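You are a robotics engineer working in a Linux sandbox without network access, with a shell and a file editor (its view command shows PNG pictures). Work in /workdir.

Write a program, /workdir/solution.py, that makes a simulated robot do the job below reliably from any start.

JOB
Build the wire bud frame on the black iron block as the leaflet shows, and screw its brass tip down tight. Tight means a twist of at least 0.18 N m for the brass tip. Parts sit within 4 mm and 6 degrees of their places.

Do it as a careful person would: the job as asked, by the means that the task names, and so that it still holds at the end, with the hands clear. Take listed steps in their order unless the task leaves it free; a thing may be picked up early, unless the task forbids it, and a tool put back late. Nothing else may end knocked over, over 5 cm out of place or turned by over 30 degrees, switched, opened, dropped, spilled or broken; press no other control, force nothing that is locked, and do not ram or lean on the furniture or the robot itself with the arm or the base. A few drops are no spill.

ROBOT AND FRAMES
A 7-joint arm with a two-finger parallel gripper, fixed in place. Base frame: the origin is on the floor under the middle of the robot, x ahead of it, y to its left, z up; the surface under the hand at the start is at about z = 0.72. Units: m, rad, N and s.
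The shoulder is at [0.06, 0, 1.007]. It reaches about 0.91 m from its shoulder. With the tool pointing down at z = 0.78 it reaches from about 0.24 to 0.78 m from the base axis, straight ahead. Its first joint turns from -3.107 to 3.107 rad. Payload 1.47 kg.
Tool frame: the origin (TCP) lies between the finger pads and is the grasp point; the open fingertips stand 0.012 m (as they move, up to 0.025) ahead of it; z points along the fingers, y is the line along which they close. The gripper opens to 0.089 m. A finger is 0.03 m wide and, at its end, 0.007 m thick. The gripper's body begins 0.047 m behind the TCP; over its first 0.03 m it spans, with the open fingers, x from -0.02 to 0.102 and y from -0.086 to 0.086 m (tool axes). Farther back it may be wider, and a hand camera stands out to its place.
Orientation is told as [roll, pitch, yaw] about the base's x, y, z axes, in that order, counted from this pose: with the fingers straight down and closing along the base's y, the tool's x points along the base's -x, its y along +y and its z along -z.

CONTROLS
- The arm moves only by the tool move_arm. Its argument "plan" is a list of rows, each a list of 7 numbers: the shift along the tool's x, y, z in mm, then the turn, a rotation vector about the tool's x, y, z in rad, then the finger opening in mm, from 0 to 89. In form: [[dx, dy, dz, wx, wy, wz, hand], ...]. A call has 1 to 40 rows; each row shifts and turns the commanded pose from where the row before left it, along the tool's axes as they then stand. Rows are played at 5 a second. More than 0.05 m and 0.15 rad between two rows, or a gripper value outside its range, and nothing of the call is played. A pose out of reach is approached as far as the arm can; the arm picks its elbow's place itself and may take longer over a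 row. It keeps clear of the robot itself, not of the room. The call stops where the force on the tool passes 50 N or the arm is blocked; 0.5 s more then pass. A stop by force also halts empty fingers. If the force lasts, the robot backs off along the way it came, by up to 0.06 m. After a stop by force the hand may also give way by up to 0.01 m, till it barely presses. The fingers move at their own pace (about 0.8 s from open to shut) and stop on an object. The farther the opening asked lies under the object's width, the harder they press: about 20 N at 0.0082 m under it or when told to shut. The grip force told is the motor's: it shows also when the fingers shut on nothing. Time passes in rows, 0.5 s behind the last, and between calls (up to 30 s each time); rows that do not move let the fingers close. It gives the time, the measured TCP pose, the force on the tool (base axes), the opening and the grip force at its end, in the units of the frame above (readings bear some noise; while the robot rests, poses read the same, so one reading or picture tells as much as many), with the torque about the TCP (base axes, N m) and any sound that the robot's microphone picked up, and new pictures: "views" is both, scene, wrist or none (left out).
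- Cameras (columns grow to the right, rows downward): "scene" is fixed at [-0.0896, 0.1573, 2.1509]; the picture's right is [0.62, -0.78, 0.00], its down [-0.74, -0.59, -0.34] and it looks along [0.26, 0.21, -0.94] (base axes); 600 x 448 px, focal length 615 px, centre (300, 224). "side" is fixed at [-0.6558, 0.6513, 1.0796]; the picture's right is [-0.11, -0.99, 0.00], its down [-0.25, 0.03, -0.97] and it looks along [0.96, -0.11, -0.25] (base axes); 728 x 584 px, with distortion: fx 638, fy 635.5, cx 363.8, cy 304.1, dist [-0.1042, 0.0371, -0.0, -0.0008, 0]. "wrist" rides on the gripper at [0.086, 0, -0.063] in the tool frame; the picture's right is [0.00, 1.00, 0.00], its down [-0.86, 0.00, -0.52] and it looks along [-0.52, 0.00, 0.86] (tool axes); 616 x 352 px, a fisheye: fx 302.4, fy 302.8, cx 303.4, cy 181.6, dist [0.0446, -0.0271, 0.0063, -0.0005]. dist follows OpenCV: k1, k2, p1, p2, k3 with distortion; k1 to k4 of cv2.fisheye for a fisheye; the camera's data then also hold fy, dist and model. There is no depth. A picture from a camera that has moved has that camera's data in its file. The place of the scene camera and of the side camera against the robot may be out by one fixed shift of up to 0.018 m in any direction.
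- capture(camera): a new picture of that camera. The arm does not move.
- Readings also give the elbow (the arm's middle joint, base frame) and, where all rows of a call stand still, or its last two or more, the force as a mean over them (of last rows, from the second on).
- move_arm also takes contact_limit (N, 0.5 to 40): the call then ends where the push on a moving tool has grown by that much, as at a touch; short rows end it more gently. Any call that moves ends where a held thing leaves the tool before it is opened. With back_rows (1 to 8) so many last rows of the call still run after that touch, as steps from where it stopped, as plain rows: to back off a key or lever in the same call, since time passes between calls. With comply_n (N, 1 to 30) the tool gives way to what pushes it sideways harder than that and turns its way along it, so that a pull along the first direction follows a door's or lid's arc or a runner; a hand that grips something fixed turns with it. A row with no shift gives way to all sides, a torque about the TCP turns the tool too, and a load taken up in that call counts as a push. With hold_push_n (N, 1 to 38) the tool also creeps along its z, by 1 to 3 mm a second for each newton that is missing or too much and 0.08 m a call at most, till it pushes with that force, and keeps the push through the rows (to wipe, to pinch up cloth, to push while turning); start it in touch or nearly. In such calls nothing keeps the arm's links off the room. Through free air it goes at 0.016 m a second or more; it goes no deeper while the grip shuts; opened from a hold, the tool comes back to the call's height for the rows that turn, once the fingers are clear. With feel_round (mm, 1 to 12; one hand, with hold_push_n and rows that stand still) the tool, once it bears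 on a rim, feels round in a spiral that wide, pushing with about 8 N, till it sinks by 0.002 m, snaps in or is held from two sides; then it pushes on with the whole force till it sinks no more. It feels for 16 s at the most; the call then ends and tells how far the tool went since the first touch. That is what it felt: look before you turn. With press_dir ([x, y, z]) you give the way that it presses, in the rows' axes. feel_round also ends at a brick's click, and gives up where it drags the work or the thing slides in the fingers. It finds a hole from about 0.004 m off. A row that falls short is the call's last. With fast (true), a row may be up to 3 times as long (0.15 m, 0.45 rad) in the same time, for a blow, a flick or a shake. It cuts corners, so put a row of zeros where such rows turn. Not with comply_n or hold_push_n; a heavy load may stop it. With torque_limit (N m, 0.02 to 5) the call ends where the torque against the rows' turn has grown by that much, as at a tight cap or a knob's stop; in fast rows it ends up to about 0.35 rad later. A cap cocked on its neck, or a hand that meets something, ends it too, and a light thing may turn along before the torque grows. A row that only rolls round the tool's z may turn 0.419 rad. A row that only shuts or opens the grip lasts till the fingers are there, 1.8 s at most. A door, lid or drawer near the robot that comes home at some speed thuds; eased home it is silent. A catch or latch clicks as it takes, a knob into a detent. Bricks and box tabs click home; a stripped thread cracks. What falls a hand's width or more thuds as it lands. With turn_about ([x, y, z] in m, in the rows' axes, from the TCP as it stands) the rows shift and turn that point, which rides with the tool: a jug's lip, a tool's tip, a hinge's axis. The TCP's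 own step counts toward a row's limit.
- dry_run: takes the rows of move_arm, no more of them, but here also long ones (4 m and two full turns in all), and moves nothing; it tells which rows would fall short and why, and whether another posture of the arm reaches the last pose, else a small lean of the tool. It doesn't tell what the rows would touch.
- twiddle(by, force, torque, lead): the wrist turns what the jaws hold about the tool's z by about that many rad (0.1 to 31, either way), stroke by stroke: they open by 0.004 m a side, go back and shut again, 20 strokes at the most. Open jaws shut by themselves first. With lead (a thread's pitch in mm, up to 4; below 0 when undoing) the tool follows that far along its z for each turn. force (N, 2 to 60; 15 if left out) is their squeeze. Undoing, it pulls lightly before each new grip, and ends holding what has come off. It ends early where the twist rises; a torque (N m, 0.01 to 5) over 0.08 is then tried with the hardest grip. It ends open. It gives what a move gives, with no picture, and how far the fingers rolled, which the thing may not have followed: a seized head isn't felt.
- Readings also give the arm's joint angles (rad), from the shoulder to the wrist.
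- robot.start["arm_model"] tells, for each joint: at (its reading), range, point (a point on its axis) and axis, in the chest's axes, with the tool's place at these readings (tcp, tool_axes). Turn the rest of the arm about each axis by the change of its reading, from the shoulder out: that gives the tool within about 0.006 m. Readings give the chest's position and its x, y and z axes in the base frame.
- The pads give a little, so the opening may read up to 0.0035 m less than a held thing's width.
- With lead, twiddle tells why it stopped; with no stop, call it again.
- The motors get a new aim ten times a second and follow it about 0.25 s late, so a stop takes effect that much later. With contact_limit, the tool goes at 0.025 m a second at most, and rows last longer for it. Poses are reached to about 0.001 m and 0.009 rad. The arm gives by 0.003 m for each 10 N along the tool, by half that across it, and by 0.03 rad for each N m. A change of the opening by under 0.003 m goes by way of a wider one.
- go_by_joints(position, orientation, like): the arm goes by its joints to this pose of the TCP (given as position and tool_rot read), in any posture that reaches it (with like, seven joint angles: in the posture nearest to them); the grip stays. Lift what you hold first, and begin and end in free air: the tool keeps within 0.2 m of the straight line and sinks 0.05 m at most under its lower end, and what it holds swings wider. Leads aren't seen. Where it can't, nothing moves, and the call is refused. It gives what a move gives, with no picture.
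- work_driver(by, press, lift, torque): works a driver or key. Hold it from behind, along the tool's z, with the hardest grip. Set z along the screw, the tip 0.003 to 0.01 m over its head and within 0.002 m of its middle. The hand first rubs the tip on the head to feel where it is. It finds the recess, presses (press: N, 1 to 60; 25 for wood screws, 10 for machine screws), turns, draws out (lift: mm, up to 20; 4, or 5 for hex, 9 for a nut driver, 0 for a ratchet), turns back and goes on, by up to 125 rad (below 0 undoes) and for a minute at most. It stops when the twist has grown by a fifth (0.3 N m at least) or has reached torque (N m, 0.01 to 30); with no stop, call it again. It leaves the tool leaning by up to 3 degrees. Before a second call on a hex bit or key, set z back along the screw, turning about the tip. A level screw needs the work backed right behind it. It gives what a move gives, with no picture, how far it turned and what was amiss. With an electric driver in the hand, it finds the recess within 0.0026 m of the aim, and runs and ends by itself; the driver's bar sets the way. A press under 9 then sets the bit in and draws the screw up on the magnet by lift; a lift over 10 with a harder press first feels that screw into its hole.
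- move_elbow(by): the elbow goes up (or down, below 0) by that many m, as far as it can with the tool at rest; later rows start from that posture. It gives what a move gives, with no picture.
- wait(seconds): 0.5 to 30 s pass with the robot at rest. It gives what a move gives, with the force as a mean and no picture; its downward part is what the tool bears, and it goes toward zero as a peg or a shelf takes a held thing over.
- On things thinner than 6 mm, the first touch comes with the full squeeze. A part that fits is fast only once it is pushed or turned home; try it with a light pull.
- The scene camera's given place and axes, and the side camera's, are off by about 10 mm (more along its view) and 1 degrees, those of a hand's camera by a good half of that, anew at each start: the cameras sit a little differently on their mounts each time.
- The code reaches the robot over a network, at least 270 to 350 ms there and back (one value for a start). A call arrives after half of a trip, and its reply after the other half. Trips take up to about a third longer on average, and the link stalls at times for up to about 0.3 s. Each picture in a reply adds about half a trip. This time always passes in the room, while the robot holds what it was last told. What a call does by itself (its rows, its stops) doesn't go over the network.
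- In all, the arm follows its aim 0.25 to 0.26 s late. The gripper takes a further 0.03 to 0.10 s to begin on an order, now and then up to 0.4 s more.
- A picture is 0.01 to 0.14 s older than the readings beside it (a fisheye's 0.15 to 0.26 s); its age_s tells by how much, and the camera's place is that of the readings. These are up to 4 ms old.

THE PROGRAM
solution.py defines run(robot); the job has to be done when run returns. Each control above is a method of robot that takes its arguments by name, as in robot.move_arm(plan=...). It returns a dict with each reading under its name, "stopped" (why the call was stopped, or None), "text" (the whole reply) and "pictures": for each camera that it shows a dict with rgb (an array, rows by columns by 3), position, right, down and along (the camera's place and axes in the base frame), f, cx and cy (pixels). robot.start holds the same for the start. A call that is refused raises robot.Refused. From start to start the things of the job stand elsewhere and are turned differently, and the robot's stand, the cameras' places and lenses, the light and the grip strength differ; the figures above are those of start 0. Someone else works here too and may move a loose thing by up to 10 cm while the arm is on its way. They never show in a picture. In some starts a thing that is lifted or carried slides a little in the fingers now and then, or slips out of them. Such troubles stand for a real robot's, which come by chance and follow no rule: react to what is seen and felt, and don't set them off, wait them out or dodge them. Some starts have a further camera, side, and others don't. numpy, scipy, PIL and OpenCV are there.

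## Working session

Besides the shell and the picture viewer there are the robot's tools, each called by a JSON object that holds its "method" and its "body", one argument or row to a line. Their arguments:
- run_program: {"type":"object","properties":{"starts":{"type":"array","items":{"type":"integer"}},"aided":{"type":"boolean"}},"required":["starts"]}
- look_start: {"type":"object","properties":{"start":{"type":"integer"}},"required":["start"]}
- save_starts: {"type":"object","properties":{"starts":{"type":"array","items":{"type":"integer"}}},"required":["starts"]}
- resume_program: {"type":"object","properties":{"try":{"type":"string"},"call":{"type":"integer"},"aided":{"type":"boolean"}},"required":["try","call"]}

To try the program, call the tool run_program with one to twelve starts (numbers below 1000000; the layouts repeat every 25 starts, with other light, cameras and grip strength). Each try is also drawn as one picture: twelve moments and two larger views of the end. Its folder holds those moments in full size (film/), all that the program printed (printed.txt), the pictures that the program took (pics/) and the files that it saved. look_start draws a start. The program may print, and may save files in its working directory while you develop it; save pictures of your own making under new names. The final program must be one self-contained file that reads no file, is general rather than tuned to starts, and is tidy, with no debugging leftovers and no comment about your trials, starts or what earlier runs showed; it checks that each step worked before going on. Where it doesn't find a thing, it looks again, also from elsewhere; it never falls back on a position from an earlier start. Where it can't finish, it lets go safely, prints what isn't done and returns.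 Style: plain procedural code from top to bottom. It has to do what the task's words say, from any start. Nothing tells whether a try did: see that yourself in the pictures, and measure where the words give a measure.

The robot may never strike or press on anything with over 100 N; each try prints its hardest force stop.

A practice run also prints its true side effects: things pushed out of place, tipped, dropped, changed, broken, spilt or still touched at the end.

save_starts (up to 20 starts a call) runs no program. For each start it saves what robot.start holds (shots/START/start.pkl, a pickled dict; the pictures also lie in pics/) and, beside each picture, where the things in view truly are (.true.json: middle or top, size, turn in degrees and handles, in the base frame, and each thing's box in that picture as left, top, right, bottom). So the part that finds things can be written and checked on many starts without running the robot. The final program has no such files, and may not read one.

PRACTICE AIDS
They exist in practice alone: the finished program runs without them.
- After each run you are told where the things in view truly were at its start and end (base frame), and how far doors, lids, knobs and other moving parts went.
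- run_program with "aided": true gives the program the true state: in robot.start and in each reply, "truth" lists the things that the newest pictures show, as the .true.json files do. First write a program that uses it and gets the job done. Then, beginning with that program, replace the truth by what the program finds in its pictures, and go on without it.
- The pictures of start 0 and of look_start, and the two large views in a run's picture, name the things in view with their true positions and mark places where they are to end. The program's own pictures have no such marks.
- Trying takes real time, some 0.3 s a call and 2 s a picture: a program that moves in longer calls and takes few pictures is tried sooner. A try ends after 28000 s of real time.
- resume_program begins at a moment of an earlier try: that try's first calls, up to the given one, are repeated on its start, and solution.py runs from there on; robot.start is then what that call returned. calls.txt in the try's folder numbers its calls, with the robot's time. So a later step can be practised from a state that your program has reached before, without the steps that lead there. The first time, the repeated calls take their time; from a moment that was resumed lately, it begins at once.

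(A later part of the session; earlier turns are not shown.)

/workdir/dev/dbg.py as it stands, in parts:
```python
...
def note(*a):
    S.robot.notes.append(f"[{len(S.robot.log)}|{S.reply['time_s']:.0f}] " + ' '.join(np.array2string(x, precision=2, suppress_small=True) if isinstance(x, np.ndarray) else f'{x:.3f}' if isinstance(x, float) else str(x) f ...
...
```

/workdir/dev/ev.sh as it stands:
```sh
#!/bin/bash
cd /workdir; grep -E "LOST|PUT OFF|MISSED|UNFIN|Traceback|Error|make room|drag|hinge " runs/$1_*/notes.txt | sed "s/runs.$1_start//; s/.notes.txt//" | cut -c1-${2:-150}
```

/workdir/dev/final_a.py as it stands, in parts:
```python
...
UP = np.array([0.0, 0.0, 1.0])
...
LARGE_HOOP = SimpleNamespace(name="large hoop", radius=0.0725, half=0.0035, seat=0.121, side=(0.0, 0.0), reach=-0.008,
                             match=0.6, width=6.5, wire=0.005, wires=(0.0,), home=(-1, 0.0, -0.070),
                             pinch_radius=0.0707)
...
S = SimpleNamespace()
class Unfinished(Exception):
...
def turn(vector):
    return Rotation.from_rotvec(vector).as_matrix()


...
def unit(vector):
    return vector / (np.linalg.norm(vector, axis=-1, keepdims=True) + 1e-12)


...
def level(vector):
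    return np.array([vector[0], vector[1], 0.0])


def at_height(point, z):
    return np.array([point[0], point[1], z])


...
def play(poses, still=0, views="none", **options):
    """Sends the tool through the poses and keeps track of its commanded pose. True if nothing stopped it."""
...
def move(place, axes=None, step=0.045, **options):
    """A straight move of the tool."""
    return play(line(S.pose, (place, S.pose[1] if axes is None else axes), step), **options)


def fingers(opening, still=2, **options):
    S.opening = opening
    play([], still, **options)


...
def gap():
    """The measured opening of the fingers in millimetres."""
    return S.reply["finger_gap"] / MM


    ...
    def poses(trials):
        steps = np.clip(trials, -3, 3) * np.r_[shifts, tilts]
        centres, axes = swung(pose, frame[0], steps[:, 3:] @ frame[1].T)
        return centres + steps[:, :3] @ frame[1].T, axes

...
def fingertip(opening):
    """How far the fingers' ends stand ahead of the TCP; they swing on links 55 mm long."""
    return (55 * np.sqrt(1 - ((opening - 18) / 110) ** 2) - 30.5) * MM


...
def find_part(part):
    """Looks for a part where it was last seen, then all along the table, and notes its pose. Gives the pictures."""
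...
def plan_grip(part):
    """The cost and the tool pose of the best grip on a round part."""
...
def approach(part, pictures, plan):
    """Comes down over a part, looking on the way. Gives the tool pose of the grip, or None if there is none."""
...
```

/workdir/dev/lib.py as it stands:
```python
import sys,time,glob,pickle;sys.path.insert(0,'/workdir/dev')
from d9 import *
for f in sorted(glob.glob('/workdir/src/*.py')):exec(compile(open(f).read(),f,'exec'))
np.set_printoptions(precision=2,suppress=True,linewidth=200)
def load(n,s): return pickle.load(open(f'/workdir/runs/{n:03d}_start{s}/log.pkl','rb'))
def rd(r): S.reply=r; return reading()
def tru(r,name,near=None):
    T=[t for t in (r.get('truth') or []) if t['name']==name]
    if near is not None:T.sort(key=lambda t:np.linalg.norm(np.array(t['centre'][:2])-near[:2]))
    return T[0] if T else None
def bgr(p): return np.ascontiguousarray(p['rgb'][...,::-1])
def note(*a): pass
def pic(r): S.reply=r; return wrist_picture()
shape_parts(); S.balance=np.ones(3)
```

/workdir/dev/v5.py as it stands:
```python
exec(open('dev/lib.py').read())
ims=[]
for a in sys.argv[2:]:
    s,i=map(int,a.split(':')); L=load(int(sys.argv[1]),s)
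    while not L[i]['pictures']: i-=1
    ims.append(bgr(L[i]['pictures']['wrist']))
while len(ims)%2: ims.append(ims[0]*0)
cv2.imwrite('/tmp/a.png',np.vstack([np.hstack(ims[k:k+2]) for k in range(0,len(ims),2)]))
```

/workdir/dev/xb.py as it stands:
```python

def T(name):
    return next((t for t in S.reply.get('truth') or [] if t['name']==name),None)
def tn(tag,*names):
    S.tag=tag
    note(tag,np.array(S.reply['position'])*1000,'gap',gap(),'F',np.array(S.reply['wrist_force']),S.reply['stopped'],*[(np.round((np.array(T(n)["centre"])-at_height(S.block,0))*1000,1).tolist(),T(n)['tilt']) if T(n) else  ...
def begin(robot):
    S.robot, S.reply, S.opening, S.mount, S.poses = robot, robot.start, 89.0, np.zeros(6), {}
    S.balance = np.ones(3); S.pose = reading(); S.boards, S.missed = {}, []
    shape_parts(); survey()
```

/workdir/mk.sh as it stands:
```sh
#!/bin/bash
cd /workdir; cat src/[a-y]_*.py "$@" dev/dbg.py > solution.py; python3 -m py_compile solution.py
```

{"method": "run_program", "body": {
  "starts": [258,259,260,261,262,263,264,265,266,267,268,269]
}}

```text
start 258: the program ran to its end; ended at 835 s after 276 calls; force stops 0; side effects: none; picture: runs/042_start258/film.png
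truly, at the start (base frame, m): iron block middle [0.561, 0.388, 0.848], turned -48.0 degrees; wire rib middle [0.419, 0.432, 0.846], turned 42.0 degrees; wire rib middle [0.391, 0.463, 0.846], turned 42.0 degrees; wire rib middle [0.363, 0.494, 0.846], turned 42.0 degrees; wire rib middle [0.335, 0.525, 0.846], turned 42.0 degrees; wire rib middle [0.628, 0.25, 0.846], turned 45.0 degrees; wire rib middle [0.658, 0.22, 0.846], turned 45.0 degrees; wire rib middle [0.688, 0.19, 0.846], turned 45.0 degrees; wire rib middle [0.718, 0.161, 0.846], turned 45.0 degrees; woven wire band middle [0.262, 0.618, 0.74], turned -48.0 degrees; large twisted hoop middle [0.805, 0.084, 0.744], turned -45.0 degrees; small twisted hoop middle [0.262, 0.618, 0.744], turned -48.0 degrees; crown cup middle [0.539, 0.215, 0.736], turned 118.0 degrees; brass tip middle [0.882, -0.057, 0.738], turned 109.0 degrees; parts board middle [0.322, 0.551, 0.733], turned -48.0 degrees; long piece of binding wire middle [0.54, 0.533, 0.721]
truly, at the end (base frame, m): iron block middle [0.561, 0.388, 0.848], turned -48.0 degrees; wire rib middle [0.6, 0.427, 0.843], turned 42.0 degrees; wire rib middle [0.564, 0.443, 0.843], turned 87.0 degrees; wire rib middle [0.524, 0.428, 0.843], turned 132.0 degrees; wire rib middle [0.507, 0.393, 0.843], turned 177.0 degrees; wire rib middle [0.616, 0.385, 0.843], turned -3.0 degrees; wire rib middle [0.6, 0.348, 0.843], turned -47.0 degrees; wire rib middle [0.559, 0.333, 0.843], turned -93.0 degrees; wire rib middle [0.521, 0.351, 0.843], turned -137.0 degrees; woven wire band middle [0.561, 0.389, 0.813], turned -60.0 degrees; large twisted hoop middle [0.561, 0.388, 0.871], turned -15.0 degrees; small twisted hoop middle [0.56, 0.387, 0.916], turned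 -42.0 degrees; crown cup middle [0.561, 0.388, 0.955], turned 121.0 degrees; brass tip middle [0.561, 0.388, 0.984], turned 171.0 degrees; leaflet middle [0.713, 0.588, 0.853], turned -44.0 degrees
truly, parts that move: straight wire end tip turns from 0 (shut) to 178 (open) degrees: -0 at the start, -0 to -0 on the way, -0 at the end
The frame is built and its tip is tight.

start 259: the program ran to its end; ended at 862 s after 298 calls; force stops 0; side effects: none; picture: runs/042_start259/film.png
truly, at the start (base frame, m): iron block middle [0.393, 0.474, 0.848], turned -38.0 degrees; wire rib middle [0.276, 0.585, 0.846], turned 46.0 degrees; wire rib middle [0.246, 0.614, 0.846], turned 46.0 degrees; wire rib middle [0.215, 0.643, 0.846], turned 46.0 degrees; wire rib middle [0.185, 0.672, 0.846], turned 46.0 degrees; wire rib middle [0.487, 0.391, 0.846], turned 45.0 degrees; wire rib middle [0.517, 0.362, 0.846], turned 45.0 degrees; wire rib middle [0.546, 0.332, 0.846], turned 45.0 degrees; wire rib middle [0.576, 0.302, 0.846], turned 45.0 degrees; woven wire band middle [0.106, 0.759, 0.74], turned -44.0 degrees; large twisted hoop middle [0.664, 0.226, 0.744], turned -45.0 degrees; small twisted hoop middle [0.106, 0.759, 0.744], turned -44.0 degrees; crown cup middle [0.519, 0.198, 0.735], turned 129.0 degrees; brass tip middle [0.567, 0.141, 0.738], turned 134.0 degrees; parts board middle [0.607, 0.282, 0.733], turned -45.0 degrees
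truly, at the end (base frame, m): iron block middle [0.393, 0.474, 0.848], turned -38.0 degrees; wire rib middle [0.387, 0.529, 0.843], turned 97.0 degrees; wire rib middle [0.35, 0.508, 0.843], turned 141.0 degrees; wire rib middle [0.338, 0.47, 0.843], turned -173.0 degrees; wire rib middle [0.361, 0.429, 0.843], turned -128.0 degrees; wire rib middle [0.427, 0.517, 0.843], turned 52.0 degrees; wire rib middle [0.448, 0.48, 0.843], turned 7.0 degrees; wire rib middle [0.437, 0.44, 0.843], turned -38.0 degrees; wire rib middle [0.399, 0.419, 0.843], turned -83.0 degrees; woven wire band middle [0.393, 0.472, 0.813], turned -72.0 degrees; large twisted hoop middle [0.393, 0.474, 0.871], turned -51.0 degrees; small twisted hoop middle [0.393, 0.474, 0.916], turned -40.0 degrees; crown cup middle [0.393, 0.474, 0.955], turned 160.0 degrees; brass tip middle [0.393, 0.474, 0.984], turned 55.0 degrees
The frame is built and its tip is tight.

start 260: the program ran to its end; ended at 830 s after 281 calls; force stops 0; side effects: none; picture: runs/042_start260/film.png
truly, at the start (base frame, m): iron block middle [0.571, 0.017, 0.848], turned -16.0 degrees; wire rib middle [0.567, 0.16, 0.846], turned -2.0 degrees; wire rib middle [0.568, 0.202, 0.846], turned -2.0 degrees; wire rib middle [0.57, 0.244, 0.846], turned -2.0 degrees; wire rib middle [0.571, 0.286, 0.846], turned -2.0 degrees; wire rib middle [0.578, -0.142, 0.846], turned -2.0 degrees; wire rib middle [0.577, -0.184, 0.846], turned -2.0 degrees; wire rib middle [0.575, -0.226, 0.846], turned -2.0 degrees; wire rib middle [0.574, -0.268, 0.846], turned -2.0 degrees; woven wire band middle [0.584, 0.403, 0.74], turned -92.0 degrees; large twisted hoop middle [0.578, -0.385, 0.744], turned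 -92.0 degrees; small twisted hoop middle [0.584, 0.403, 0.744], turned -92.0 degrees; crown cup middle [0.569, -0.511, 0.736], turned -64.0 degrees; brass tip middle [0.504, -0.181, 0.747], turned 171.0 degrees; parts board middle [0.58, 0.313, 0.733], turned -92.0 degrees
truly, at the end (base frame, m): iron block middle [0.571, 0.017, 0.848], turned -16.0 degrees; wire rib middle [0.619, 0.044, 0.843], turned 29.0 degrees; wire rib middle [0.586, 0.07, 0.843], turned 74.0 degrees; wire rib middle [0.546, 0.066, 0.843], turned 119.0 degrees; wire rib middle [0.518, 0.031, 0.843], turned 165.0 degrees; wire rib middle [0.624, 0.002, 0.843], turned -16.0 degrees; wire rib middle [0.597, -0.031, 0.843], turned -61.0 degrees; wire rib middle [0.555, -0.036, 0.843], turned -106.0 degrees; wire rib middle [0.525, -0.012, 0.843], turned -151.0 degrees; woven wire band middle [0.571, 0.017, 0.813], turned -129.0 degrees; large twisted hoop middle [0.571, 0.018, 0.871], turned -74.0 degrees; small twisted hoop middle [0.57, 0.018, 0.916], turned -153.0 degrees; crown cup middle [0.57, 0.017, 0.955], turned -53.0 degrees; brass tip middle [0.571, 0.017, 0.984], turned 68.0 degrees; leaflet middle [0.863, 0.09, 0.853], turned -81.0 degrees
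truly, parts that move: straight wire end tip turns from 0 (shut) to 178 (open) degrees: -0 at the start, -0 to -0 on the way, -0 at the end
The frame is built and its tip is tight.

start 261: the program ran to its end; ended at 839 s after 299 calls; force stops 0; side effects: none; picture: runs/042_start261/film.png
truly, at the start (base frame, m): iron block middle [0.395, 0.419, 0.848], turned -38.0 degrees; wire rib middle [0.293, 0.514, 0.846], turned 45.0 degrees; wire rib middle [0.263, 0.544, 0.846], turned 45.0 degrees; wire rib middle [0.234, 0.574, 0.846], turned 45.0 degrees; wire rib middle [0.204, 0.603, 0.846], turned 45.0 degrees; wire rib middle [0.487, 0.321, 0.846], turned 45.0 degrees; wire rib middle [0.517, 0.291, 0.846], turned 45.0 degrees; wire rib middle [0.546, 0.261, 0.846], turned 45.0 degrees; wire rib middle [0.576, 0.232, 0.846], turned 45.0 degrees; woven wire band middle [0.127, 0.692, 0.74], turned -45.0 degrees; large twisted hoop middle [0.664, 0.155, 0.744], turned -45.0 degrees; small twisted hoop middle [0.127, 0.692, 0.744], turned -45.0 degrees; crown cup middle [0.721, 0.013, 0.731], turned 58.0 degrees; brass tip middle [0.66, 0.351, 0.738], turned -93.0 degrees; parts board middle [0.607, 0.211, 0.733], turned -45.0 degrees
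truly, at the end (base frame, m): iron block middle [0.395, 0.419, 0.848], turned -38.0 degrees; wire rib middle [0.431, 0.461, 0.843], turned 52.0 degrees; wire rib middle [0.391, 0.474, 0.843], turned 97.0 degrees; wire rib middle [0.351, 0.453, 0.843], turned 142.0 degrees; wire rib middle [0.34, 0.415, 0.843], turned -173.0 degrees; wire rib middle [0.45, 0.426, 0.843], turned 7.0 degrees; wire rib middle [0.437, 0.383, 0.843], turned -38.0 degrees; wire rib middle [0.402, 0.365, 0.843], turned -83.0 degrees; wire rib middle [0.361, 0.376, 0.843], turned -128.0 degrees; woven wire band middle [0.396, 0.419, 0.813], turned -58.0 degrees; large twisted hoop middle [0.395, 0.419, 0.871], turned -50.0 degrees; small twisted hoop middle [0.395, 0.419, 0.916], turned -40.0 degrees; crown cup middle [0.395, 0.42, 0.955], turned 53.0 degrees; brass tip middle [0.395, 0.419, 0.984], turned 5.0 degrees; leaflet middle [0.571, 0.668, 0.853], turned -35.0 degrees
truly, parts that move: straight wire end tip turns from 0 (shut) to 178 (open) degrees: -0 at the start, -0 to -0 on the way, -0 at the end
The frame is built and its tip is tight.

start 262: the program ran to its end; ended at 862 s after 310 calls; force stops 0; side effects: none; picture: runs/042_start262/film.png
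truly, at the start (base frame, m): iron block middle [0.572, 0.298, 0.848], turned -143.0 degrees; wire rib middle [0.417, 0.383, 0.846], turned 44.0 degrees; wire rib middle [0.387, 0.413, 0.846], turned 44.0 degrees; wire rib middle [0.358, 0.443, 0.846], turned 44.0 degrees; wire rib middle [0.329, 0.473, 0.846], turned 44.0 degrees; wire rib middle [0.628, 0.179, 0.846], turned 45.0 degrees; wire rib middle [0.658, 0.149, 0.846], turned 45.0 degrees; wire rib middle [0.688, 0.12, 0.846], turned 45.0 degrees; wire rib middle [0.717, 0.09, 0.846], turned 45.0 degrees; woven wire band middle [0.252, 0.563, 0.74], turned -46.0 degrees; large twisted hoop middle [0.805, 0.013, 0.744], turned -45.0 degrees; small twisted hoop middle [0.252, 0.563, 0.744], turned -46.0 degrees; crown cup middle [0.573, 0.071, 0.735], turned -4.0 degrees; brass tip middle [0.907, -0.136, 0.738], turned 64.0 degrees; parts board middle [0.749, 0.07, 0.733], turned -45.0 degrees
truly, at the end (base frame, m): iron block middle [0.572, 0.298, 0.848], turned -143.0 degrees; wire rib middle [0.616, 0.33, 0.843], turned 36.0 degrees; wire rib middle [0.58, 0.352, 0.843], turned 81.0 degrees; wire rib middle [0.54, 0.343, 0.843], turned 127.0 degrees; wire rib middle [0.518, 0.308, 0.843], turned 171.0 degrees; wire rib middle [0.626, 0.291, 0.843], turned -8.0 degrees; wire rib middle [0.605, 0.254, 0.843], turned -53.0 degrees; wire rib middle [0.563, 0.243, 0.843], turned -99.0 degrees; wire rib middle [0.528, 0.264, 0.843], turned -143.0 degrees; woven wire band middle [0.571, 0.3, 0.813], turned -50.0 degrees; large twisted hoop middle [0.573, 0.298, 0.871], turned -29.0 degrees; small twisted hoop middle [0.571, 0.297, 0.916], turned -46.0 degrees; crown cup middle [0.572, 0.298, 0.955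], turned 42.0 degrees; brass tip middle [0.572, 0.298, 0.984], turned -46.0 degrees; leaflet middle [0.668, 0.513, 0.853], turned -39.0 degrees
The frame is built and its tip is tight.

start 263: the program ran to its end; ended at 1107 s after 385 calls; force stops 0; side effects: none; picture: runs/042_start263/film.png
truly, at the start (base frame, m): iron block middle [0.698, -0.005, 0.848], turned -90.0 degrees; wire rib middle [0.649, 0.165, 0.846], turned 0.0 degrees; wire rib middle [0.649, 0.207, 0.846], turned 0.0 degrees; wire rib middle [0.649, 0.249, 0.846], turned 0.0 degrees; wire rib middle [0.649, 0.291, 0.846], turned 0.0 degrees; wire rib middle [0.671, -0.118, 0.846], turned 0.0 degrees; wire rib middle [0.671, -0.16, 0.846], turned 0.0 degrees; wire rib middle [0.671, -0.202, 0.846], turned 0.0 degrees; wire rib middle [0.671, -0.244, 0.846], turned 0.0 degrees; woven wire band middle [0.658, 0.409, 0.74], turned -90.0 degrees; large twisted hoop middle [0.679, -0.36, 0.744], turned -90.0 degrees; small twisted hoop middle [0.658, 0.409, 0.744], turned -90.0 degrees; crown cup middle [0.772, -0.214, 0.74], turned 102.0 degrees; brass tip middle [0.564, -0.352, 0.738], turned 146.0 degrees; parts board middle [0.657, 0.319, 0.733], turned -90.0 degrees; long piece of binding wire middle [0.809, 0.145, 0.721]
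truly, at the end (base frame, m): iron block middle [0.698, -0.005, 0.848], turned -90.0 degrees; wire rib middle [0.753, -0.005, 0.843], turned 0.0 degrees; wire rib middle [0.737, 0.034, 0.843], turned 45.0 degrees; wire rib middle [0.698, 0.051, 0.843], turned 90.0 degrees; wire rib middle [0.661, 0.037, 0.843], turned 135.0 degrees; wire rib middle [0.737, -0.043, 0.843], turned -45.0 degrees; wire rib middle [0.695, -0.059, 0.843], turned -90.0 degrees; wire rib middle [0.659, -0.043, 0.843], turned -135.0 degrees; wire rib middle [0.643, -0.006, 0.843], turned 180.0 degrees; woven wire band middle [0.698, -0.004, 0.813], turned -113.0 degrees; large twisted hoop middle [0.691, -0.352, 0.744], turned 21.0 degrees; small twisted hoop middle [0.658, 0.409, 0.744], turned -90.0 degrees; crown cup middle [0.772, -0.214, 0.74], turned 102.0 degrees; brass tip middle [0.564, -0.352, 0.738], turned 146.0 degrees; parts board middle [0.679, -0.28, 0.733], turned -90.0 degrees
Stopped: the large hoop is not in its place. Not done: large hoop, small hoop, crown cup, brass tip.

start 264: the program ran to its end; ended at 881 s after 303 calls; force stops 0; side effects: none; picture: runs/042_start264/film.png
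truly, at the start (base frame, m): iron block middle [0.53, -0.089, 0.848], turned -17.0 degrees; wire rib middle [0.518, 0.062, 0.846], turned 0.0 degrees; wire rib middle [0.517, 0.104, 0.846], turned 0.0 degrees; wire rib middle [0.517, 0.146, 0.846], turned 0.0 degrees; wire rib middle [0.517, 0.188, 0.846], turned 0.0 degrees; wire rib middle [0.52, -0.219, 0.846], turned -1.0 degrees; wire rib middle [0.519, -0.261, 0.846], turned -1.0 degrees; wire rib middle [0.519, -0.303, 0.846], turned -1.0 degrees; wire rib middle [0.518, -0.345, 0.846], turned -1.0 degrees; woven wire band middle [0.525, 0.306, 0.74], turned -90.0 degrees; large twisted hoop middle [0.525, -0.462, 0.744], turned -91.0 degrees; small twisted hoop middle [0.525, 0.306, 0.744], turned -90.0 degrees; crown cup middle [0.462, -0.632, 0.731], turned 21.0 degrees; brass tip middle [0.603, -0.667, 0.738], turned -93.0 degrees; parts board middle [0.525, 0.216, 0.733], turned -90.0 degrees; long piece of binding wire middle [0.659, 0.045, 0.721]
truly, at the end (base frame, m): iron block middle [0.53, -0.089, 0.848], turned -17.0 degrees; wire rib middle [0.579, -0.063, 0.843], turned 28.0 degrees; wire rib middle [0.546, -0.036, 0.843], turned 73.0 degrees; wire rib middle [0.506, -0.039, 0.843], turned 118.0 degrees; wire rib middle [0.477, -0.074, 0.843], turned 164.0 degrees; wire rib middle [0.583, -0.105, 0.843], turned -17.0 degrees; wire rib middle [0.556, -0.137, 0.843], turned -62.0 degrees; wire rib middle [0.514, -0.141, 0.843], turned -107.0 degrees; wire rib middle [0.482, -0.116, 0.843], turned -152.0 degrees; woven wire band middle [0.53, -0.089, 0.813], turned -109.0 degrees; large twisted hoop middle [0.531, -0.088, 0.871], turned -68.0 degrees; small twisted hoop middle [0.53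, -0.087, 0.916], turned -144.0 degrees; crown cup middle [0.531, -0.089, 0.955], turned 17.0 degrees; brass tip middle [0.53, -0.089, 0.984], turned 138.0 degrees; leaflet middle [0.785, -0.004, 0.853], turned -96.0 degrees
truly, parts that move: straight wire end turns from 0 (shut) to 178 (open) degrees: -0 at the start, -0 to -0 on the way, -0 at the end; straight wire end middle turns from 0 (shut) to 178 (open) degrees: -0 at the start, -0 to -0 on the way, -0 at the end
The frame is built and its tip is tight.

start 265: the program ran to its end; ended at 839 s after 282 calls; force stops 0; side effects: none; picture: runs/042_start265/film.png
truly, at the start (base frame, m): iron block middle [0.487, -0.402, 0.848], turned -132.0 degrees; wire rib middle [0.588, -0.295, 0.846], turned -41.0 degrees; wire rib middle [0.615, -0.263, 0.846], turned -41.0 degrees; wire rib middle [0.643, -0.231, 0.846], turned -41.0 degrees; wire rib middle [0.67, -0.199, 0.846], turned -41.0 degrees; wire rib middle [0.398, -0.482, 0.846], turned -44.0 degrees; wire rib middle [0.369, -0.513, 0.846], turned -44.0 degrees; wire rib middle [0.34, -0.543, 0.846], turned -44.0 degrees; wire rib middle [0.31, -0.573, 0.846], turned -44.0 degrees; woven wire band middle [0.753, -0.115, 0.74], turned -131.0 degrees; large twisted hoop middle [0.236, -0.663, 0.744], turned -134.0 degrees; small twisted hoop middle [0.753, -0.115, 0.744], turned -131.0 degrees; crown cup middle [0.425, -0.58, 0.74], turned -130.0 degrees; brass tip middle [0.092, -0.773, 0.738], turned 124.0 degrees
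truly, at the end (base frame, m): iron block middle [0.487, -0.402, 0.848], turned -132.0 degrees; wire rib middle [0.528, -0.439, 0.843], turned -43.0 degrees; wire rib middle [0.542, -0.4, 0.843], turned 2.0 degrees; wire rib middle [0.526, -0.362, 0.843], turned 47.0 degrees; wire rib middle [0.487, -0.347, 0.843], turned 92.0 degrees; wire rib middle [0.489, -0.457, 0.843], turned -87.0 degrees; wire rib middle [0.448, -0.441, 0.843], turned -132.0 degrees; wire rib middle [0.432, -0.405, 0.843], turned -178.0 degrees; wire rib middle [0.447, -0.364, 0.843], turned 138.0 degrees; woven wire band middle [0.488, -0.402, 0.813], turned -154.0 degrees; large twisted hoop middle [0.489, -0.402, 0.871], turned -103.0 degrees; small twisted hoop middle [0.487, -0.401, 0.916], turned -123.0 degrees; crown cup middle [0.487, -0.402, 0.955], turned -128.0 degrees; brass tip middle [0.487, -0.402, 0.984], turned -136.0 degrees; leaflet middle [0.723, -0.546, 0.853], turned -130.0 degrees
truly, parts that move: straight wire end tip turns from 0 (shut) to 178 (open) degrees: -0 at the start, -0 to -0 on the way, -0 at the end
The frame is built and its tip is tight.

start 266: the program ran to its end; ended at 1266 s after 410 calls; force stops 0; side effects: none; picture: runs/042_start266/film.png
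truly, at the start (base frame, m): iron block middle [0.483, 0.448, 0.848], turned -42.0 degrees; wire rib middle [0.347, 0.509, 0.846], turned 41.0 degrees; wire rib middle [0.319, 0.541, 0.846], turned 41.0 degrees; wire rib middle [0.291, 0.572, 0.846], turned 41.0 degrees; wire rib middle [0.264, 0.604, 0.846], turned 41.0 degrees; wire rib middle [0.56, 0.312, 0.846], turned 44.0 degrees; wire rib middle [0.59, 0.282, 0.846], turned 44.0 degrees; wire rib middle [0.619, 0.252, 0.846], turned 44.0 degrees; wire rib middle [0.648, 0.222, 0.846], turned 44.0 degrees; woven wire band middle [0.192, 0.698, 0.74], turned -49.0 degrees; large twisted hoop middle [0.735, 0.144, 0.744], turned -46.0 degrees; small twisted hoop middle [0.192, 0.698, 0.744], turned -49.0 degrees; crown cup middle [0.662, 0.381, 0.737], turned -172.0 degrees; brass tip middle [0.856, -0.007, 0.738], turned 77.0 degrees; parts board middle [0.251, 0.63, 0.733], turned -49.0 degrees
truly, at the end (base frame, m): iron block middle [0.483, 0.448, 0.848], turned -42.0 degrees; wire rib middle [0.52, 0.489, 0.843], turned 48.0 degrees; wire rib middle [0.538, 0.45, 0.843], turned 3.0 degrees; wire rib middle [0.479, 0.503, 0.843], turned 93.0 degrees; wire rib middle [0.441, 0.484, 0.843], turned 138.0 degrees; wire rib middle [0.485, 0.393, 0.843], turned -87.0 degrees; wire rib middle [0.525, 0.412, 0.843], turned -42.0 degrees; wire rib middle [0.428, 0.446, 0.843], turned -177.0 degrees; wire rib middle [0.445, 0.408, 0.843], turned -132.0 degrees; woven wire band middle [0.484, 0.448, 0.813], turned -17.0 degrees; large twisted hoop middle [0.483, 0.448, 0.871], turned -8.0 degrees; small twisted hoop middle [0.482, 0.448, 0.916], turned -37.0 degrees; crown cup middle [0.483, 0.449, 0.955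], turned -165.0 degrees; brass tip middle [0.483, 0.448, 0.984], turned 170.0 degrees; leaflet middle [0.613, 0.662, 0.853], turned -50.0 degrees
truly, parts that move: long hooked wire end middle turns from 0 (shut) to 178 (open) degrees: 0 at the start, 0 to 0 on the way, 0 at the end; straight wire end tip turns from 0 (shut) to 178 (open) degrees: -0 at the start, -0 to -0 on the way, -0 at the end
A rib slipped out of the fingers.
The frame is built and its tip is tight.

start 267: the program ran to its end; ended at 848 s after 305 calls; force stops 0; side effects: none; picture: runs/042_start267/film.png
truly, at the start (base frame, m): iron block middle [0.592, 0.025, 0.848], turned -93.0 degrees; wire rib middle [0.576, 0.161, 0.846], turned 5.0 degrees; wire rib middle [0.573, 0.202, 0.846], turned 5.0 degrees; wire rib middle [0.569, 0.244, 0.846], turned 5.0 degrees; wire rib middle [0.566, 0.286, 0.846], turned 5.0 degrees; wire rib middle [0.578, -0.126, 0.846], turned -1.0 degrees; wire rib middle [0.578, -0.168, 0.846], turned -1.0 degrees; wire rib middle [0.577, -0.21, 0.846], turned -1.0 degrees; wire rib middle [0.577, -0.252, 0.846], turned -1.0 degrees; woven wire band middle [0.565, 0.404, 0.74], turned -85.0 degrees; large twisted hoop middle [0.583, -0.369, 0.744], turned -91.0 degrees; small twisted hoop middle [0.565, 0.404, 0.744], turned -85.0 degrees; crown cup middle [0.51, -0.494, 0.736], turned -102.0 degrees; brass tip middle [0.673, -0.191, 0.747], turned -12.0 degrees; parts board middle [0.584, -0.289, 0.733], turned -91.0 degrees; wire S-hook middle [0.76, -0.26, 0.722], turned 25.0 degrees
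truly, at the end (base frame, m): iron block middle [0.592, 0.025, 0.848], turned -93.0 degrees; wire rib middle [0.632, 0.063, 0.843], turned 42.0 degrees; wire rib middle [0.596, 0.08, 0.843], turned 87.0 degrees; wire rib middle [0.557, 0.068, 0.843], turned 132.0 degrees; wire rib middle [0.537, 0.027, 0.843], turned 178.0 degrees; wire rib middle [0.647, 0.025, 0.843], turned -3.0 degrees; wire rib middle [0.628, -0.017, 0.843], turned -48.0 degrees; wire rib middle [0.589, -0.03, 0.843], turned -93.0 degrees; wire rib middle [0.552, -0.012, 0.843], turned -138.0 degrees; woven wire band middle [0.591, 0.025, 0.813], turned -113.0 degrees; large twisted hoop middle [0.594, 0.026, 0.871], turned -64.0 degrees; small twisted hoop middle [0.591, 0.022, 0.916], turned -93.0 degrees; crown cup middle [0.592, 0.026, 0.955], turned -94.0 degrees; brass tip middle [0.592, 0.025, 0.984], turned 83.0 degrees; leaflet middle [0.861, 0.065, 0.853], turned -82.0 degrees
truly, parts that move: straight wire end tip turns from 0 (shut) to 178 (open) degrees: -0 at the start, -0 to -0 on the way, -0 at the end
The frame is built and its tip is tight.

start 268: the program ran to its end; ended at 913 s after 296 calls; force stops 0; side effects: none; picture: runs/042_start268/film.png
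truly, at the start (base frame, m): iron block middle [0.34, 0.49, 0.848], turned -51.0 degrees; wire rib middle [0.207, 0.592, 0.846], turned 43.0 degrees; wire rib middle [0.178, 0.623, 0.846], turned 43.0 degrees; wire rib middle [0.149, 0.653, 0.846], turned 43.0 degrees; wire rib middle [0.121, 0.684, 0.846], turned 43.0 degrees; wire rib middle [0.416, 0.391, 0.846], turned 45.0 degrees; wire rib middle [0.446, 0.362, 0.846], turned 45.0 degrees; wire rib middle [0.476, 0.332, 0.846], turned 45.0 degrees; wire rib middle [0.505, 0.302, 0.846], turned 45.0 degrees; woven wire band middle [0.046, 0.775, 0.74], turned -47.0 degrees; large twisted hoop middle [0.593, 0.225, 0.744], turned -45.0 degrees; small twisted hoop middle [0.046, 0.775, 0.744], turned -47.0 degrees; crown cup middle [0.724, 0.135, 0.731], turned -128.0 degrees; brass tip middle [0.443, 0.187, 0.738], turned -176.0 degrees; parts board middle [0.108, 0.71, 0.733], turned -47.0 degrees
truly, at the end (base frame, m): iron block middle [0.34, 0.49, 0.848], turned -51.0 degrees; wire rib middle [0.346, 0.545, 0.843], turned 84.0 degrees; wire rib middle [0.307, 0.534, 0.843], turned 129.0 degrees; wire rib middle [0.286, 0.498, 0.843], turned 174.0 degrees; wire rib middle [0.299, 0.454, 0.843], turned -140.0 degrees; wire rib middle [0.383, 0.525, 0.843], turned 39.0 degrees; wire rib middle [0.395, 0.485, 0.843], turned -6.0 degrees; wire rib middle [0.375, 0.447, 0.843], turned -51.0 degrees; wire rib middle [0.337, 0.435, 0.843], turned -96.0 degrees; woven wire band middle [0.34, 0.489, 0.813], turned -85.0 degrees; large twisted hoop middle [0.34, 0.491, 0.871], turned -18.0 degrees; small twisted hoop middle [0.339, 0.49, 0.916], turned -54.0 degrees; crown cup middle [0.341, 0.49, 0.955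], turned -127.0 degrees; brass tip middle [0.34, 0.49, 0.984], turned -52.0 degrees; leaflet middle [0.452, 0.734, 0.853], turned -45.0 degrees
The brass tip slipped out of the fingers.
The brass tip slipped out of the fingers.
The frame is built and its tip is tight.

start 269: the program ran to its end; ended at 804 s after 268 calls; force stops 0; side effects: none; picture: runs/042_start269/film.png
truly, at the start (base frame, m): iron block middle [0.666, 0.063, 0.848], turned -97.0 degrees; wire rib middle [0.604, 0.225, 0.846], turned 0.0 degrees; wire rib middle [0.604, 0.267, 0.846], turned 0.0 degrees; wire rib middle [0.604, 0.309, 0.846], turned 0.0 degrees; wire rib middle [0.605, 0.351, 0.846], turned 0.0 degrees; wire rib middle [0.621, -0.068, 0.846], turned 0.0 degrees; wire rib middle [0.621, -0.11, 0.846], turned 0.0 degrees; wire rib middle [0.621, -0.152, 0.846], turned 0.0 degrees; wire rib middle [0.621, -0.194, 0.846], turned 0.0 degrees; woven wire band middle [0.613, 0.468, 0.74], turned -90.0 degrees; large twisted hoop middle [0.629, -0.31, 0.744], turned -90.0 degrees; small twisted hoop middle [0.613, 0.468, 0.744], turned -90.0 degrees; crown cup middle [0.74, -0.077, 0.737], turned -63.0 degrees; brass tip middle [0.5, -0.242, 0.738], turned 65.0 degrees; parts board middle [0.629, -0.23, 0.733], turned -90.0 degrees
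truly, at the end (base frame, m): iron block middle [0.666, 0.063, 0.848], turned -97.0 degrees; wire rib middle [0.709, 0.097, 0.843], turned 38.0 degrees; wire rib middle [0.67, 0.118, 0.843], turned 83.0 degrees; wire rib middle [0.632, 0.107, 0.843], turned 127.0 degrees; wire rib middle [0.612, 0.073, 0.843], turned 173.0 degrees; wire rib middle [0.72, 0.057, 0.843], turned -7.0 degrees; wire rib middle [0.697, 0.018, 0.843], turned -52.0 degrees; wire rib middle [0.659, 0.009, 0.843], turned -98.0 degrees; wire rib middle [0.623, 0.028, 0.843], turned -142.0 degrees; woven wire band middle [0.666, 0.063, 0.813], turned -85.0 degrees; large twisted hoop middle [0.666, 0.064, 0.871], turned -65.0 degrees; small twisted hoop middle [0.666, 0.063, 0.916], turned -99.0 degrees; crown cup middle [0.665, 0.063, 0.955], turned -68.0 degrees; brass tip middle [0.666, 0.063, 0.984], turned -17.0 degrees; leaflet middle [0.909, 0.15, 0.853], turned -95.0 degrees
truly, parts that move: straight wire end tip turns from 0 (shut) to 178 (open) degrees: -0 at the start, -0 to -0 on the way, -0 at the end
The frame is built and its tip is tight.
```

```bash
cd /workdir && grep -n "large hoop\|hinge" runs/042_start263/notes.txt | head -28 | cut -c1-190; echo; grep -h "setting large" runs/042_start263/notes.txt | cut -c1-100; echo; grep "setting large" runs/04[2]_*/notes.txt runs/03[457]_*/notes.txt | grep -v 263 | awk '{printf "%s ", $5}'; echo; for p in "woven" "small" "crown" "brass"; do echo $p; grep "setting $p" runs/04[2]_*/notes.txt runs/03[457]_*/notes.txt | awk '{printf "%.0f ", $5}'; echo; done; dev/ev.sh 042 | grep -v hinge
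```

```text
76:[157|411] stereo large hoop 0.889 [ 678.84 -349.62  739.02] [ 678.61 -359.99  743.24] [-0.01  0.01  1.  ]
77:[157|411] refit large hoop 0.889 0.886 tilt 0.589 [-0.11 -0.02  0.58]
78:[157|411] plan large hoop 6.500 cost 1.207 0.061 gap [4.52] lean 0.000 0.100 roll 1.960
79:[160|419] refit large hoop 0.902 0.900 tilt 0.514 [-0.2  -0.12  0.51]
80:[160|419] hover large hoop 0.933966 [ 679.15 -360.07  742.6 ] [0. 0. 1.]
81:[160|419] plan large hoop 6.500 cost 0.649 0.061 gap [4.45] lean 0.000 0.100 roll 1.960
82:[162|424] refit large hoop 0.889 0.888 tilt 0.464 [-0.13 -0.1   0.35]
83:[162|424] hover large hoop 0.8528464 [ 679.21 -360.11  742.64] [0. 0. 1.]
84:[162|424] plan large hoop 6.500 cost 0.649 0.061 gap [4.49] lean 0.000 0.100 roll 1.960
86:[166|436] held large hoop 0.628 0.352 moved [  0.98 -57.98  68.39] [54.94  0.21  0.02] 5.000
87:[166|436] setting large hoop 3.742 [ 678.84 -349.62  742.52] roll 2.083
88:[167|440] held large hoop 0.646 0.646 moved [-2.94 -6.94  5.57] [ 5.67 -0.03 -0.29] 5.000
89:[169|451] hinge -1.381 [ -1.15  -1.18 -19.68]
90:[170|455] hinged None [14.31 -2.92 -8.73]
91:[176|472] stereo large hoop 0.887 [ 693.16 -352.53  739.02] [ 691.56 -351.94  743.58] [-0.01  0.02  1.  ]
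92:[176|472] refit large hoop 0.887 0.880 tilt 1.098 [-0.45  0.1   0.93]
93:[176|472] plan large hoop 6.500 cost 0.597 0.054 gap [4.5] lean 0.000 0.100 roll -1.203
94:[181|482] refit large hoop 0.894 0.891 tilt 0.656 [-0.21  0.09  0.41]
95:[181|482] hover large hoop 0.9162369 [ 691.68 -352.12  742.57] [0. 0. 1.]
96:[181|482] plan large hoop 6.500 cost 0.415 0.055 gap [4.42] lean 0.000 0.100 roll -1.202
97:[183|486] refit large hoop 0.883 0.878 tilt 0.962 [-0.67  0.2   0.23]
98:[183|486] hover large hoop 0.8392429 [ 691.95 -352.14  742.62] [0. 0. 1.]
99:[183|486] plan large hoop 6.500 cost 0.415 0.054 gap [4.47] lean 0.000 0.100 roll -1.202
101:[187|497] held large hoop 0.593 0.393 moved [-1.52 78.72 67.28] [-57.24   0.11   0.1 ] 5.400
102:[187|497] setting large hoop 3.402 [ 678.84 -349.62  742.52] roll -1.059
103:[188|502] held large hoop 0.630 0.630 moved [-3.51  0.12  4.33] [ 0.17 -0.   -0.06] 5.400
104:[190|513] hinge 1.627 [ -0.29   1.08 -21.3 ]
105:[191|517] hinged stopped in row 10: the force on the tool changed by as much as was asked; the commanded pose now lies on the row's line, as far along as the tool got [15.77  0.46 -7.03]

[166|436] setting large hoop 3.742 [ 678.84 -349.62  742.52] roll 2.083
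[187|497] setting large hoop 3.402 [ 678.84 -349.62  742.52] roll -1.059
[205|554] setting large hoop 3.743 [ 678.84 -349.62  742.52] roll 2.083
[224|614] setting large hoop 3.400 [ 678.84 -349.62  742.52] roll -1.059
[242|670] setting large hoop 3.741 [ 678.84 -349.62  742.52] roll 2.083
[261|727] setting large hoop 109.156 [ 678.84 -349.62  742.52] roll -1.059
[280|785] setting large hoop 3.740 [ 678.84 -349.62  742.52] roll 2.083
[299|843] setting large hoop 3.399 [ 678.84 -349.62  742.52] roll -1.059
[317|902] setting large hoop 3.740 [ 678.84 -349.62  742.52] roll 2.083
[338|962] setting large hoop 3.400 [ 678.84 -349.62  742.52] roll -1.059
[357|1020] setting large hoop 3.742 [ 678.84 -349.62  742.52] roll 2.083
[377|1080] setting large hoop 3.401 [ 678.84 -349.62  742.52] roll -1.059

4.156 5.456 4.458 6.475 4.793 3.988 5.308 3.690 4.395 4.154 5.002 4.967 4.137 4.364 4.455 5.231 4.839 3.880 4.712 3.777 4.838 4.092 4.005 5.822 4.341 4.745 5.279 4.505 4.520 5.362 3.801 4.424 4.359 4.537 4.152 5.045 4.691 4.564 4.176 
woven
11 113 10 9 111 10 11 10 216 11 112 11 112 10 11 11 112 11 12 11 10 11 11 112 11 10 10 10 10 11 11 12 11 113 10 10 115 11 11 10 
small
4 6 5 4 4 5 4 4 4 4 4 4 6 6 4 3 5 5 5 4 4 4 4 5 4 7 5 5 5 4 5 5 4 4 5 6 4 5 6 
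crown
4 4 3 4 4 3 3 3 4 4 3 4 4 3 4 3 3 3 3 4 3 4 4 3 4 4 3 3 3 3 4 4 3 3 4 4 3 4 6 3 3 3 4 
brass
6 4 4 4 5 5 5 5 5 5 5 5 5 5 5 4 5 5 3 172 2 143 6 4 5 4 5 4 4 5 325 2 292 4 5 5 3 5 181 4 4 5 4 5 203 3 4 6 4 5 5 3 5 119 3 5 5 5 4 4 5 5 4 5 4 5 5 6 4 
263:[384|1105] UNFINISHED the large hoop is not in its place
266:[29|81] LOST stopped in row 12: the held thing left the tool; t [0.5641, 0.3031, 1.1262] []
266:[50|165] make room [312.22 530.52 728.26]
266:[69|218] make room [284.61 561.91 728.26]
266:[88|272] make room [256.8  593.42 728.26]
266:[116|351] MISSED [ 8.31  8.13 59.63] stopped in row 1: the force on the tool changed by as much as was asked; the commanded pose now lies on the r
268:[244|637] LOST brass tip stopped in row 7: the held thing left the tool; the commande [0.4468, 0.1871, 0.8748]
268:[258|671] LOST brass tip stopped in row 8: the held thing left the tool; the commande [0.4457, 0.1828, 0.9105]
```

```bash
cd /workdir && cat > /tmp/a.py <<'EOF'
import pickle,glob,numpy as np,re
for d in sorted(glob.glob('runs/042_*')):
    L=pickle.load(open(d+'/log.pkl','rb'))
    N=open(d+'/notes.txt').read().splitlines()
    out=[]
    for name in ('woven band','large hoop'):
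        h=[n for n in N if '] held '+name in n][:2]
        i=int(h[0][1:].split('|')[0])
        out.append(f"{name[:5]} F {L[i-2]['grasp_force']:.1f}/{L[i-1]['grasp_force']:.1f} gap {L[i-2]['finger_gap']*1000:.1f}/{L[i-1]['finger_gap']*1000:.1f} Fz {L[i-1]['wrist_force'][2]:.2f} droop "+' '.join(re.findall(r'\] \[\s*(\S+)',x)[-1] for x in h))
    r=[x for x in L if x['tag']=='closed'][0]
    print(d[-3:],'rib',r['grasp_force'],r['finger_gap'],' | '.join(out))
    del L
EOF
python3 /tmp/a.py; grep -h "held large" runs/03[457]_*/notes.txt | sed 's/.*\] \[ *\([-0-9.]*\) .*\] /\1:/' | tr '\n' ' '; python3 dev/v5.py 042 263:164 263:165 263:166 263:186
```

```text
258 rib 25.3 0.0031 woven F 25.4/25.5 gap 3.9/3.9 Fz 0.40 droop 1.01 -0.63 | large F 27.6/27.7 gap 6.7/6.7 Fz -0.80 droop 0.36 -0.43
259 rib 25.2 0.0029 woven F 25.4/25.6 gap 4.0/4.0 Fz -1.00 droop 0.22 0.23 | large F 27.4/27.4 gap 6.2/6.2 Fz 0.50 droop -0.37 -0.11
260 rib 25.3 0.0029 woven F 26.1/26.5 gap 4.5/4.5 Fz -0.40 droop 0.84 0.27 | large F 26.9/27.3 gap 6.6/6.6 Fz -0.80 droop 0.48 -0.27
261 rib 24.8 0.003 woven F 26.4/26.2 gap 4.6/4.6 Fz -0.40 droop 1.08 -1.23 | large F 27.4/27.2 gap 7.0/7.0 Fz -1.10 droop 0.19 0.96
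262 rib 25.3 0.0032 woven F 26.3/26.1 gap 4.5/4.5 Fz 0.10 droop 0.53 0.24 | large F 27.9/28.3 gap 7.3/7.3 Fz -0.30 droop -0.55 0.01
263 rib 17.2 0.0028 woven F 18.0/17.8 gap 4.5/4.5 Fz -0.60 droop 1.14 -0.32 | large F 19.2/18.5 gap 6.9/5.0 Fz 0.00 droop 54.94 5.67
264 rib 25.5 0.003 woven F 25.7/26.1 gap 4.0/4.0 Fz -0.10 droop 0.28 0.61 | large F 27.5/27.4 gap 7.9/6.9 Fz -1.30 droop 1.38 -1.36
265 rib 25.1 0.0027 woven F 25.8/25.7 gap 4.6/4.6 Fz -0.10 droop 0.39 0.32 | large F 26.8/26.6 gap 6.6/6.6 Fz -0.50 droop -0.51 0.76
266 rib 25.5 0.0029 woven F 25.6/26.1 gap 4.6/4.6 Fz -0.60 droop -0.65 0.69 | large F 27.4/27.7 gap 6.9/6.9 Fz 0.50 droop -3.52 -0.11
267 rib 19.3 0.0028 woven F 20.1/20.6 gap 4.4/4.4 Fz -0.80 droop 0.92 0.01 | large F 21.6/21.2 gap 6.9/6.9 Fz -0.20 droop -1.5 0.48
268 rib 25.2 0.003 woven F 26.1/26.1 gap 3.8/4.5 Fz 0.20 droop 0.41 -0.89 | large F 27.2/28.4 gap 6.8/6.8 Fz 0.00 droop 0.21 -0.68
269 rib 25.4 0.0023 woven F 26.1/25.6 gap 4.1/4.1 Fz -0.90 droop 0.86 -0.29 | large F 27.5/27.0 gap 6.7/6.7 Fz -0.10 droop -0.26 0.09
-0.9:6.900 0.88:6.900 0.92:7.500 -1.18:7.500 0.04:6.800 0.33:6.800 0.98:6.500 -1.88:6.500 -0.38:6.200 0.65:6.200 -1.08:6.300 0.39:6.300 0.24:7.500 -0.45:7.500 0.15:6.300 0.47:6.300 -0.09:7.000 0.19:7.000 -1.13:6.700 0.73:6.700 1.02:6.900 -1.33:6.900 -0.42:6.600 0.17:6.600 0.85:7.200 -0.61:7.200 2.7:6.300 0.42:6.300 -0.25:7.400 -0.17:7.400 0.49:6.400 0.08:6.400 0.37:6.900 -0.41:6.900 -0.28:6.900 0.27:6.900 -0.31:6.600 0.22:6.600 0.5:6.700 -0.84:6.700 -0.43:6.500 1.19:6.500 -0.75:6.400 1.69:6.400 0.73:7.000 -0.48:7.000 -0.69:6.500 -0.1:6.500 0.59:7.300 0.04:7.300 0.24:7.000 0.27:7.000 -1.12:6.500 1.41:6.500 0.02:7.000 1.77:7.000 
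```

View /tmp/a.png

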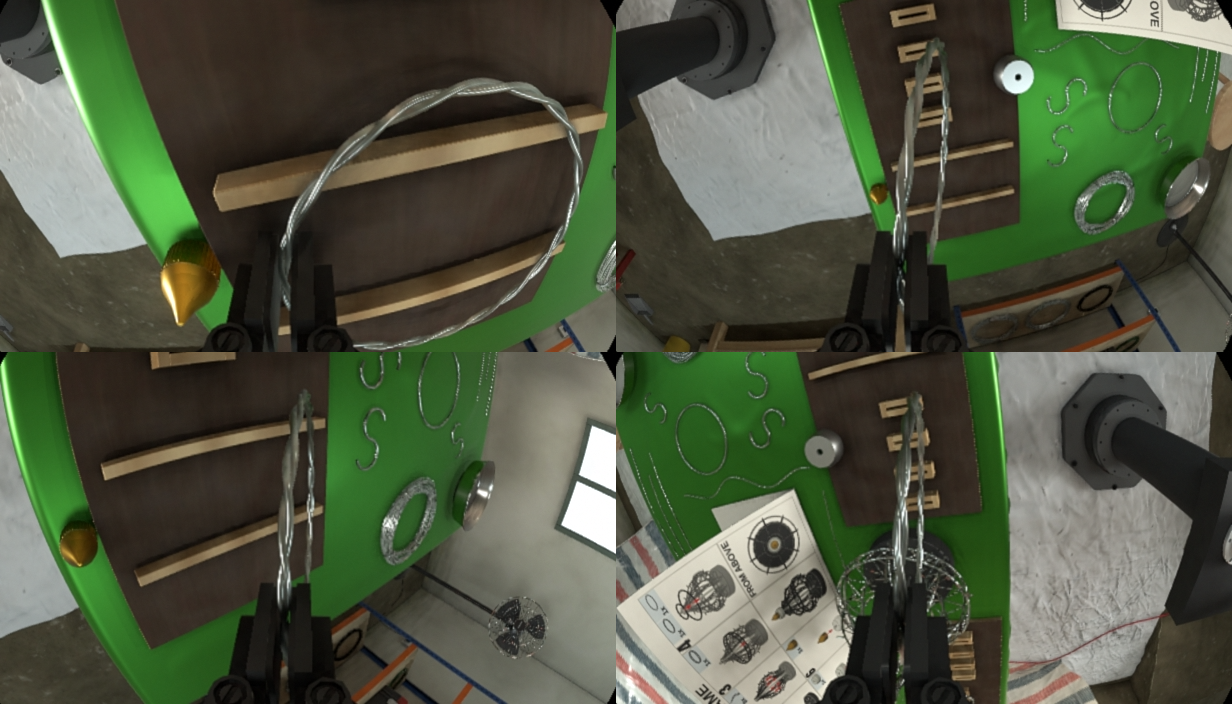

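```bash
cd /workdir && cat > /tmp/a.py <<'EOF'
import pickle,glob,numpy as np,re
F={}
for d in sorted(glob.glob('runs/*/log.pkl')):
    s=int(re.search(r'start(\d+)',d)[1])
    if s in F: continue
    try: L=pickle.load(open(d,'rb'))
    except Exception: continue
    v=[x['grasp_force']-0.55*(x['finger_gap']*1000-3) for x in L if isinstance(x,dict) and 'call' in x and x['call'][0]=='move_arm' and x['call'][1]['plan'][-1][6]==0 and 0.002<x['finger_gap']<0.008]
    if v: F[s]=round(float(np.median(v)),1)
print(len(F),sorted((v,k) for k,v in F.items() if v<24.5), max(F.values()))
L=pickle.load(open('runs/042_start263/log.pkl','rb'))
print(L[165]['text'][:700])
for tag in('carry','hover'):
    print(tag,[re.search(r'mean[^\[]*\[([^\]]*)\]',x['text'])[1].split(',')[2] for x in L[157:] if x['tag']==tag and 'mean' in x['text']])
EOF
python3 /tmp/a.py
```

```text
49 [(17.2, 0), (17.2, 11), (17.4, 263), (18.3, 210), (19.3, 267), (20.1, 13), (20.1, 230), (20.2, 21), (22.0, 9), (23.2, 201), (24.3, 203)] 25.6
time_s: 435.5
position: [0.6163, -0.2011, 1.0384]
tool_rot: [0.098, 0.0, -1.752]
wrist_force: [0.8, -0.2, 0.0]
mean force: [-0.23, 0.1, -0.49]
ft_torque: [0.04, -0.01, -0.02]
finger_gap: 0.005
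grasp_force: 18.5
joint angles: [-0.326, 0.318, -0.031, 1.454, 0.028, 1.274, -1.752]
elbow: [0.193, -0.0456, 1.2682]
joints allow a turn about the tool's z of: [5.236, -1.396]
chest position: [0.0001, 0.0002, 1.0071]
chest axes: [[1.0, 0.0, 0.0], [0.0, 1.0, 0.0], [0.0, 0.0, 1.0]]
carry [' -0.49', ' -0.61', ' -0.73', ' -0.5', ' 0.05', ' -0.69', ' -0.69', ' -0.38', ' -0.38', ' -0.77', ' -0.43', ' -0.37']
hover [' -0.15', ' 0.01', ' 0.08', ' -0.34', ' -0.18', ' 0.06', ' 0.02', ' 0.25', ' 0.06', ' -0.35', ' -0.07', ' -0.01', ' -0.07', ' 0.0', ' -0.18', ' 0.35', ' 0.05', ' 0.03', ' 0.05', ' -0.24', ' -0.37', ' -0.02', ' 0.12', ' -0.09']
```

```bash
cd /workdir && cat > dev/x19.py <<'EOF'

def tilt():
    t = T('large twisted hoop'); return t['tilt'] if t else -1
def run(robot):
    begin(robot)
    P = LARGE_HOOP
    grip = approach(P, find_part(P), lambda: plan_grip(P))
    centre = S.poses[P.name][0]
    closing = unit(level(grip[1][:, 1])); side = np.sign((grip[0] - centre) @ closing)
    square = np.stack([np.cross(closing, -UP), closing, -UP], 1)
    for outward, lean, reach in ((0.1, 0, 0.008), (0.0, 0, 0.008), (-0.2, 0, 0.008), (0.1, 0, 0.004), (0.1, 0, 0.012), (0.1, 0.2, 0.009)):
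        for opening in (0.0, 0.2, 1.2):
            t = T('large twisted hoop')
            if t: centre = at_height(np.array(t['centre']), centre[2])
            axes = square @ turn([side * outward, 0, 0]) @ turn([0, lean, 0])
            place = centre + side * P.radius * closing - (fingertip(6.5) - reach) * axes[:, 2]
            S.opening = 22.0
            move(place + 0.02 * UP, axes); move(place, axes, step=0.01, still=1)
            fingers(opening, 4); F, g = S.reply['grasp_force'], gap(); out = []
            move(place + 0.02 * UP, step=0.003, still=2, views='wrist'); out.append(tilt())
            play([], 25, views='wrist'); out.append(tilt())
            if out[-1] < 8:
                move(place + 0.06 * UP, still=2, views='wrist'); out.append(tilt())
            note('try', outward, lean, reach, 'open', opening, 'F', F, 'gap', g, out)
            move(place + 0.001 * UP, step=0.008); fingers(22.0, 3, views='wrist')
            if out[0] > 6: break
EOF
./mk.sh dev/xb.py dev/x19.py
```

```text
(no output)
```

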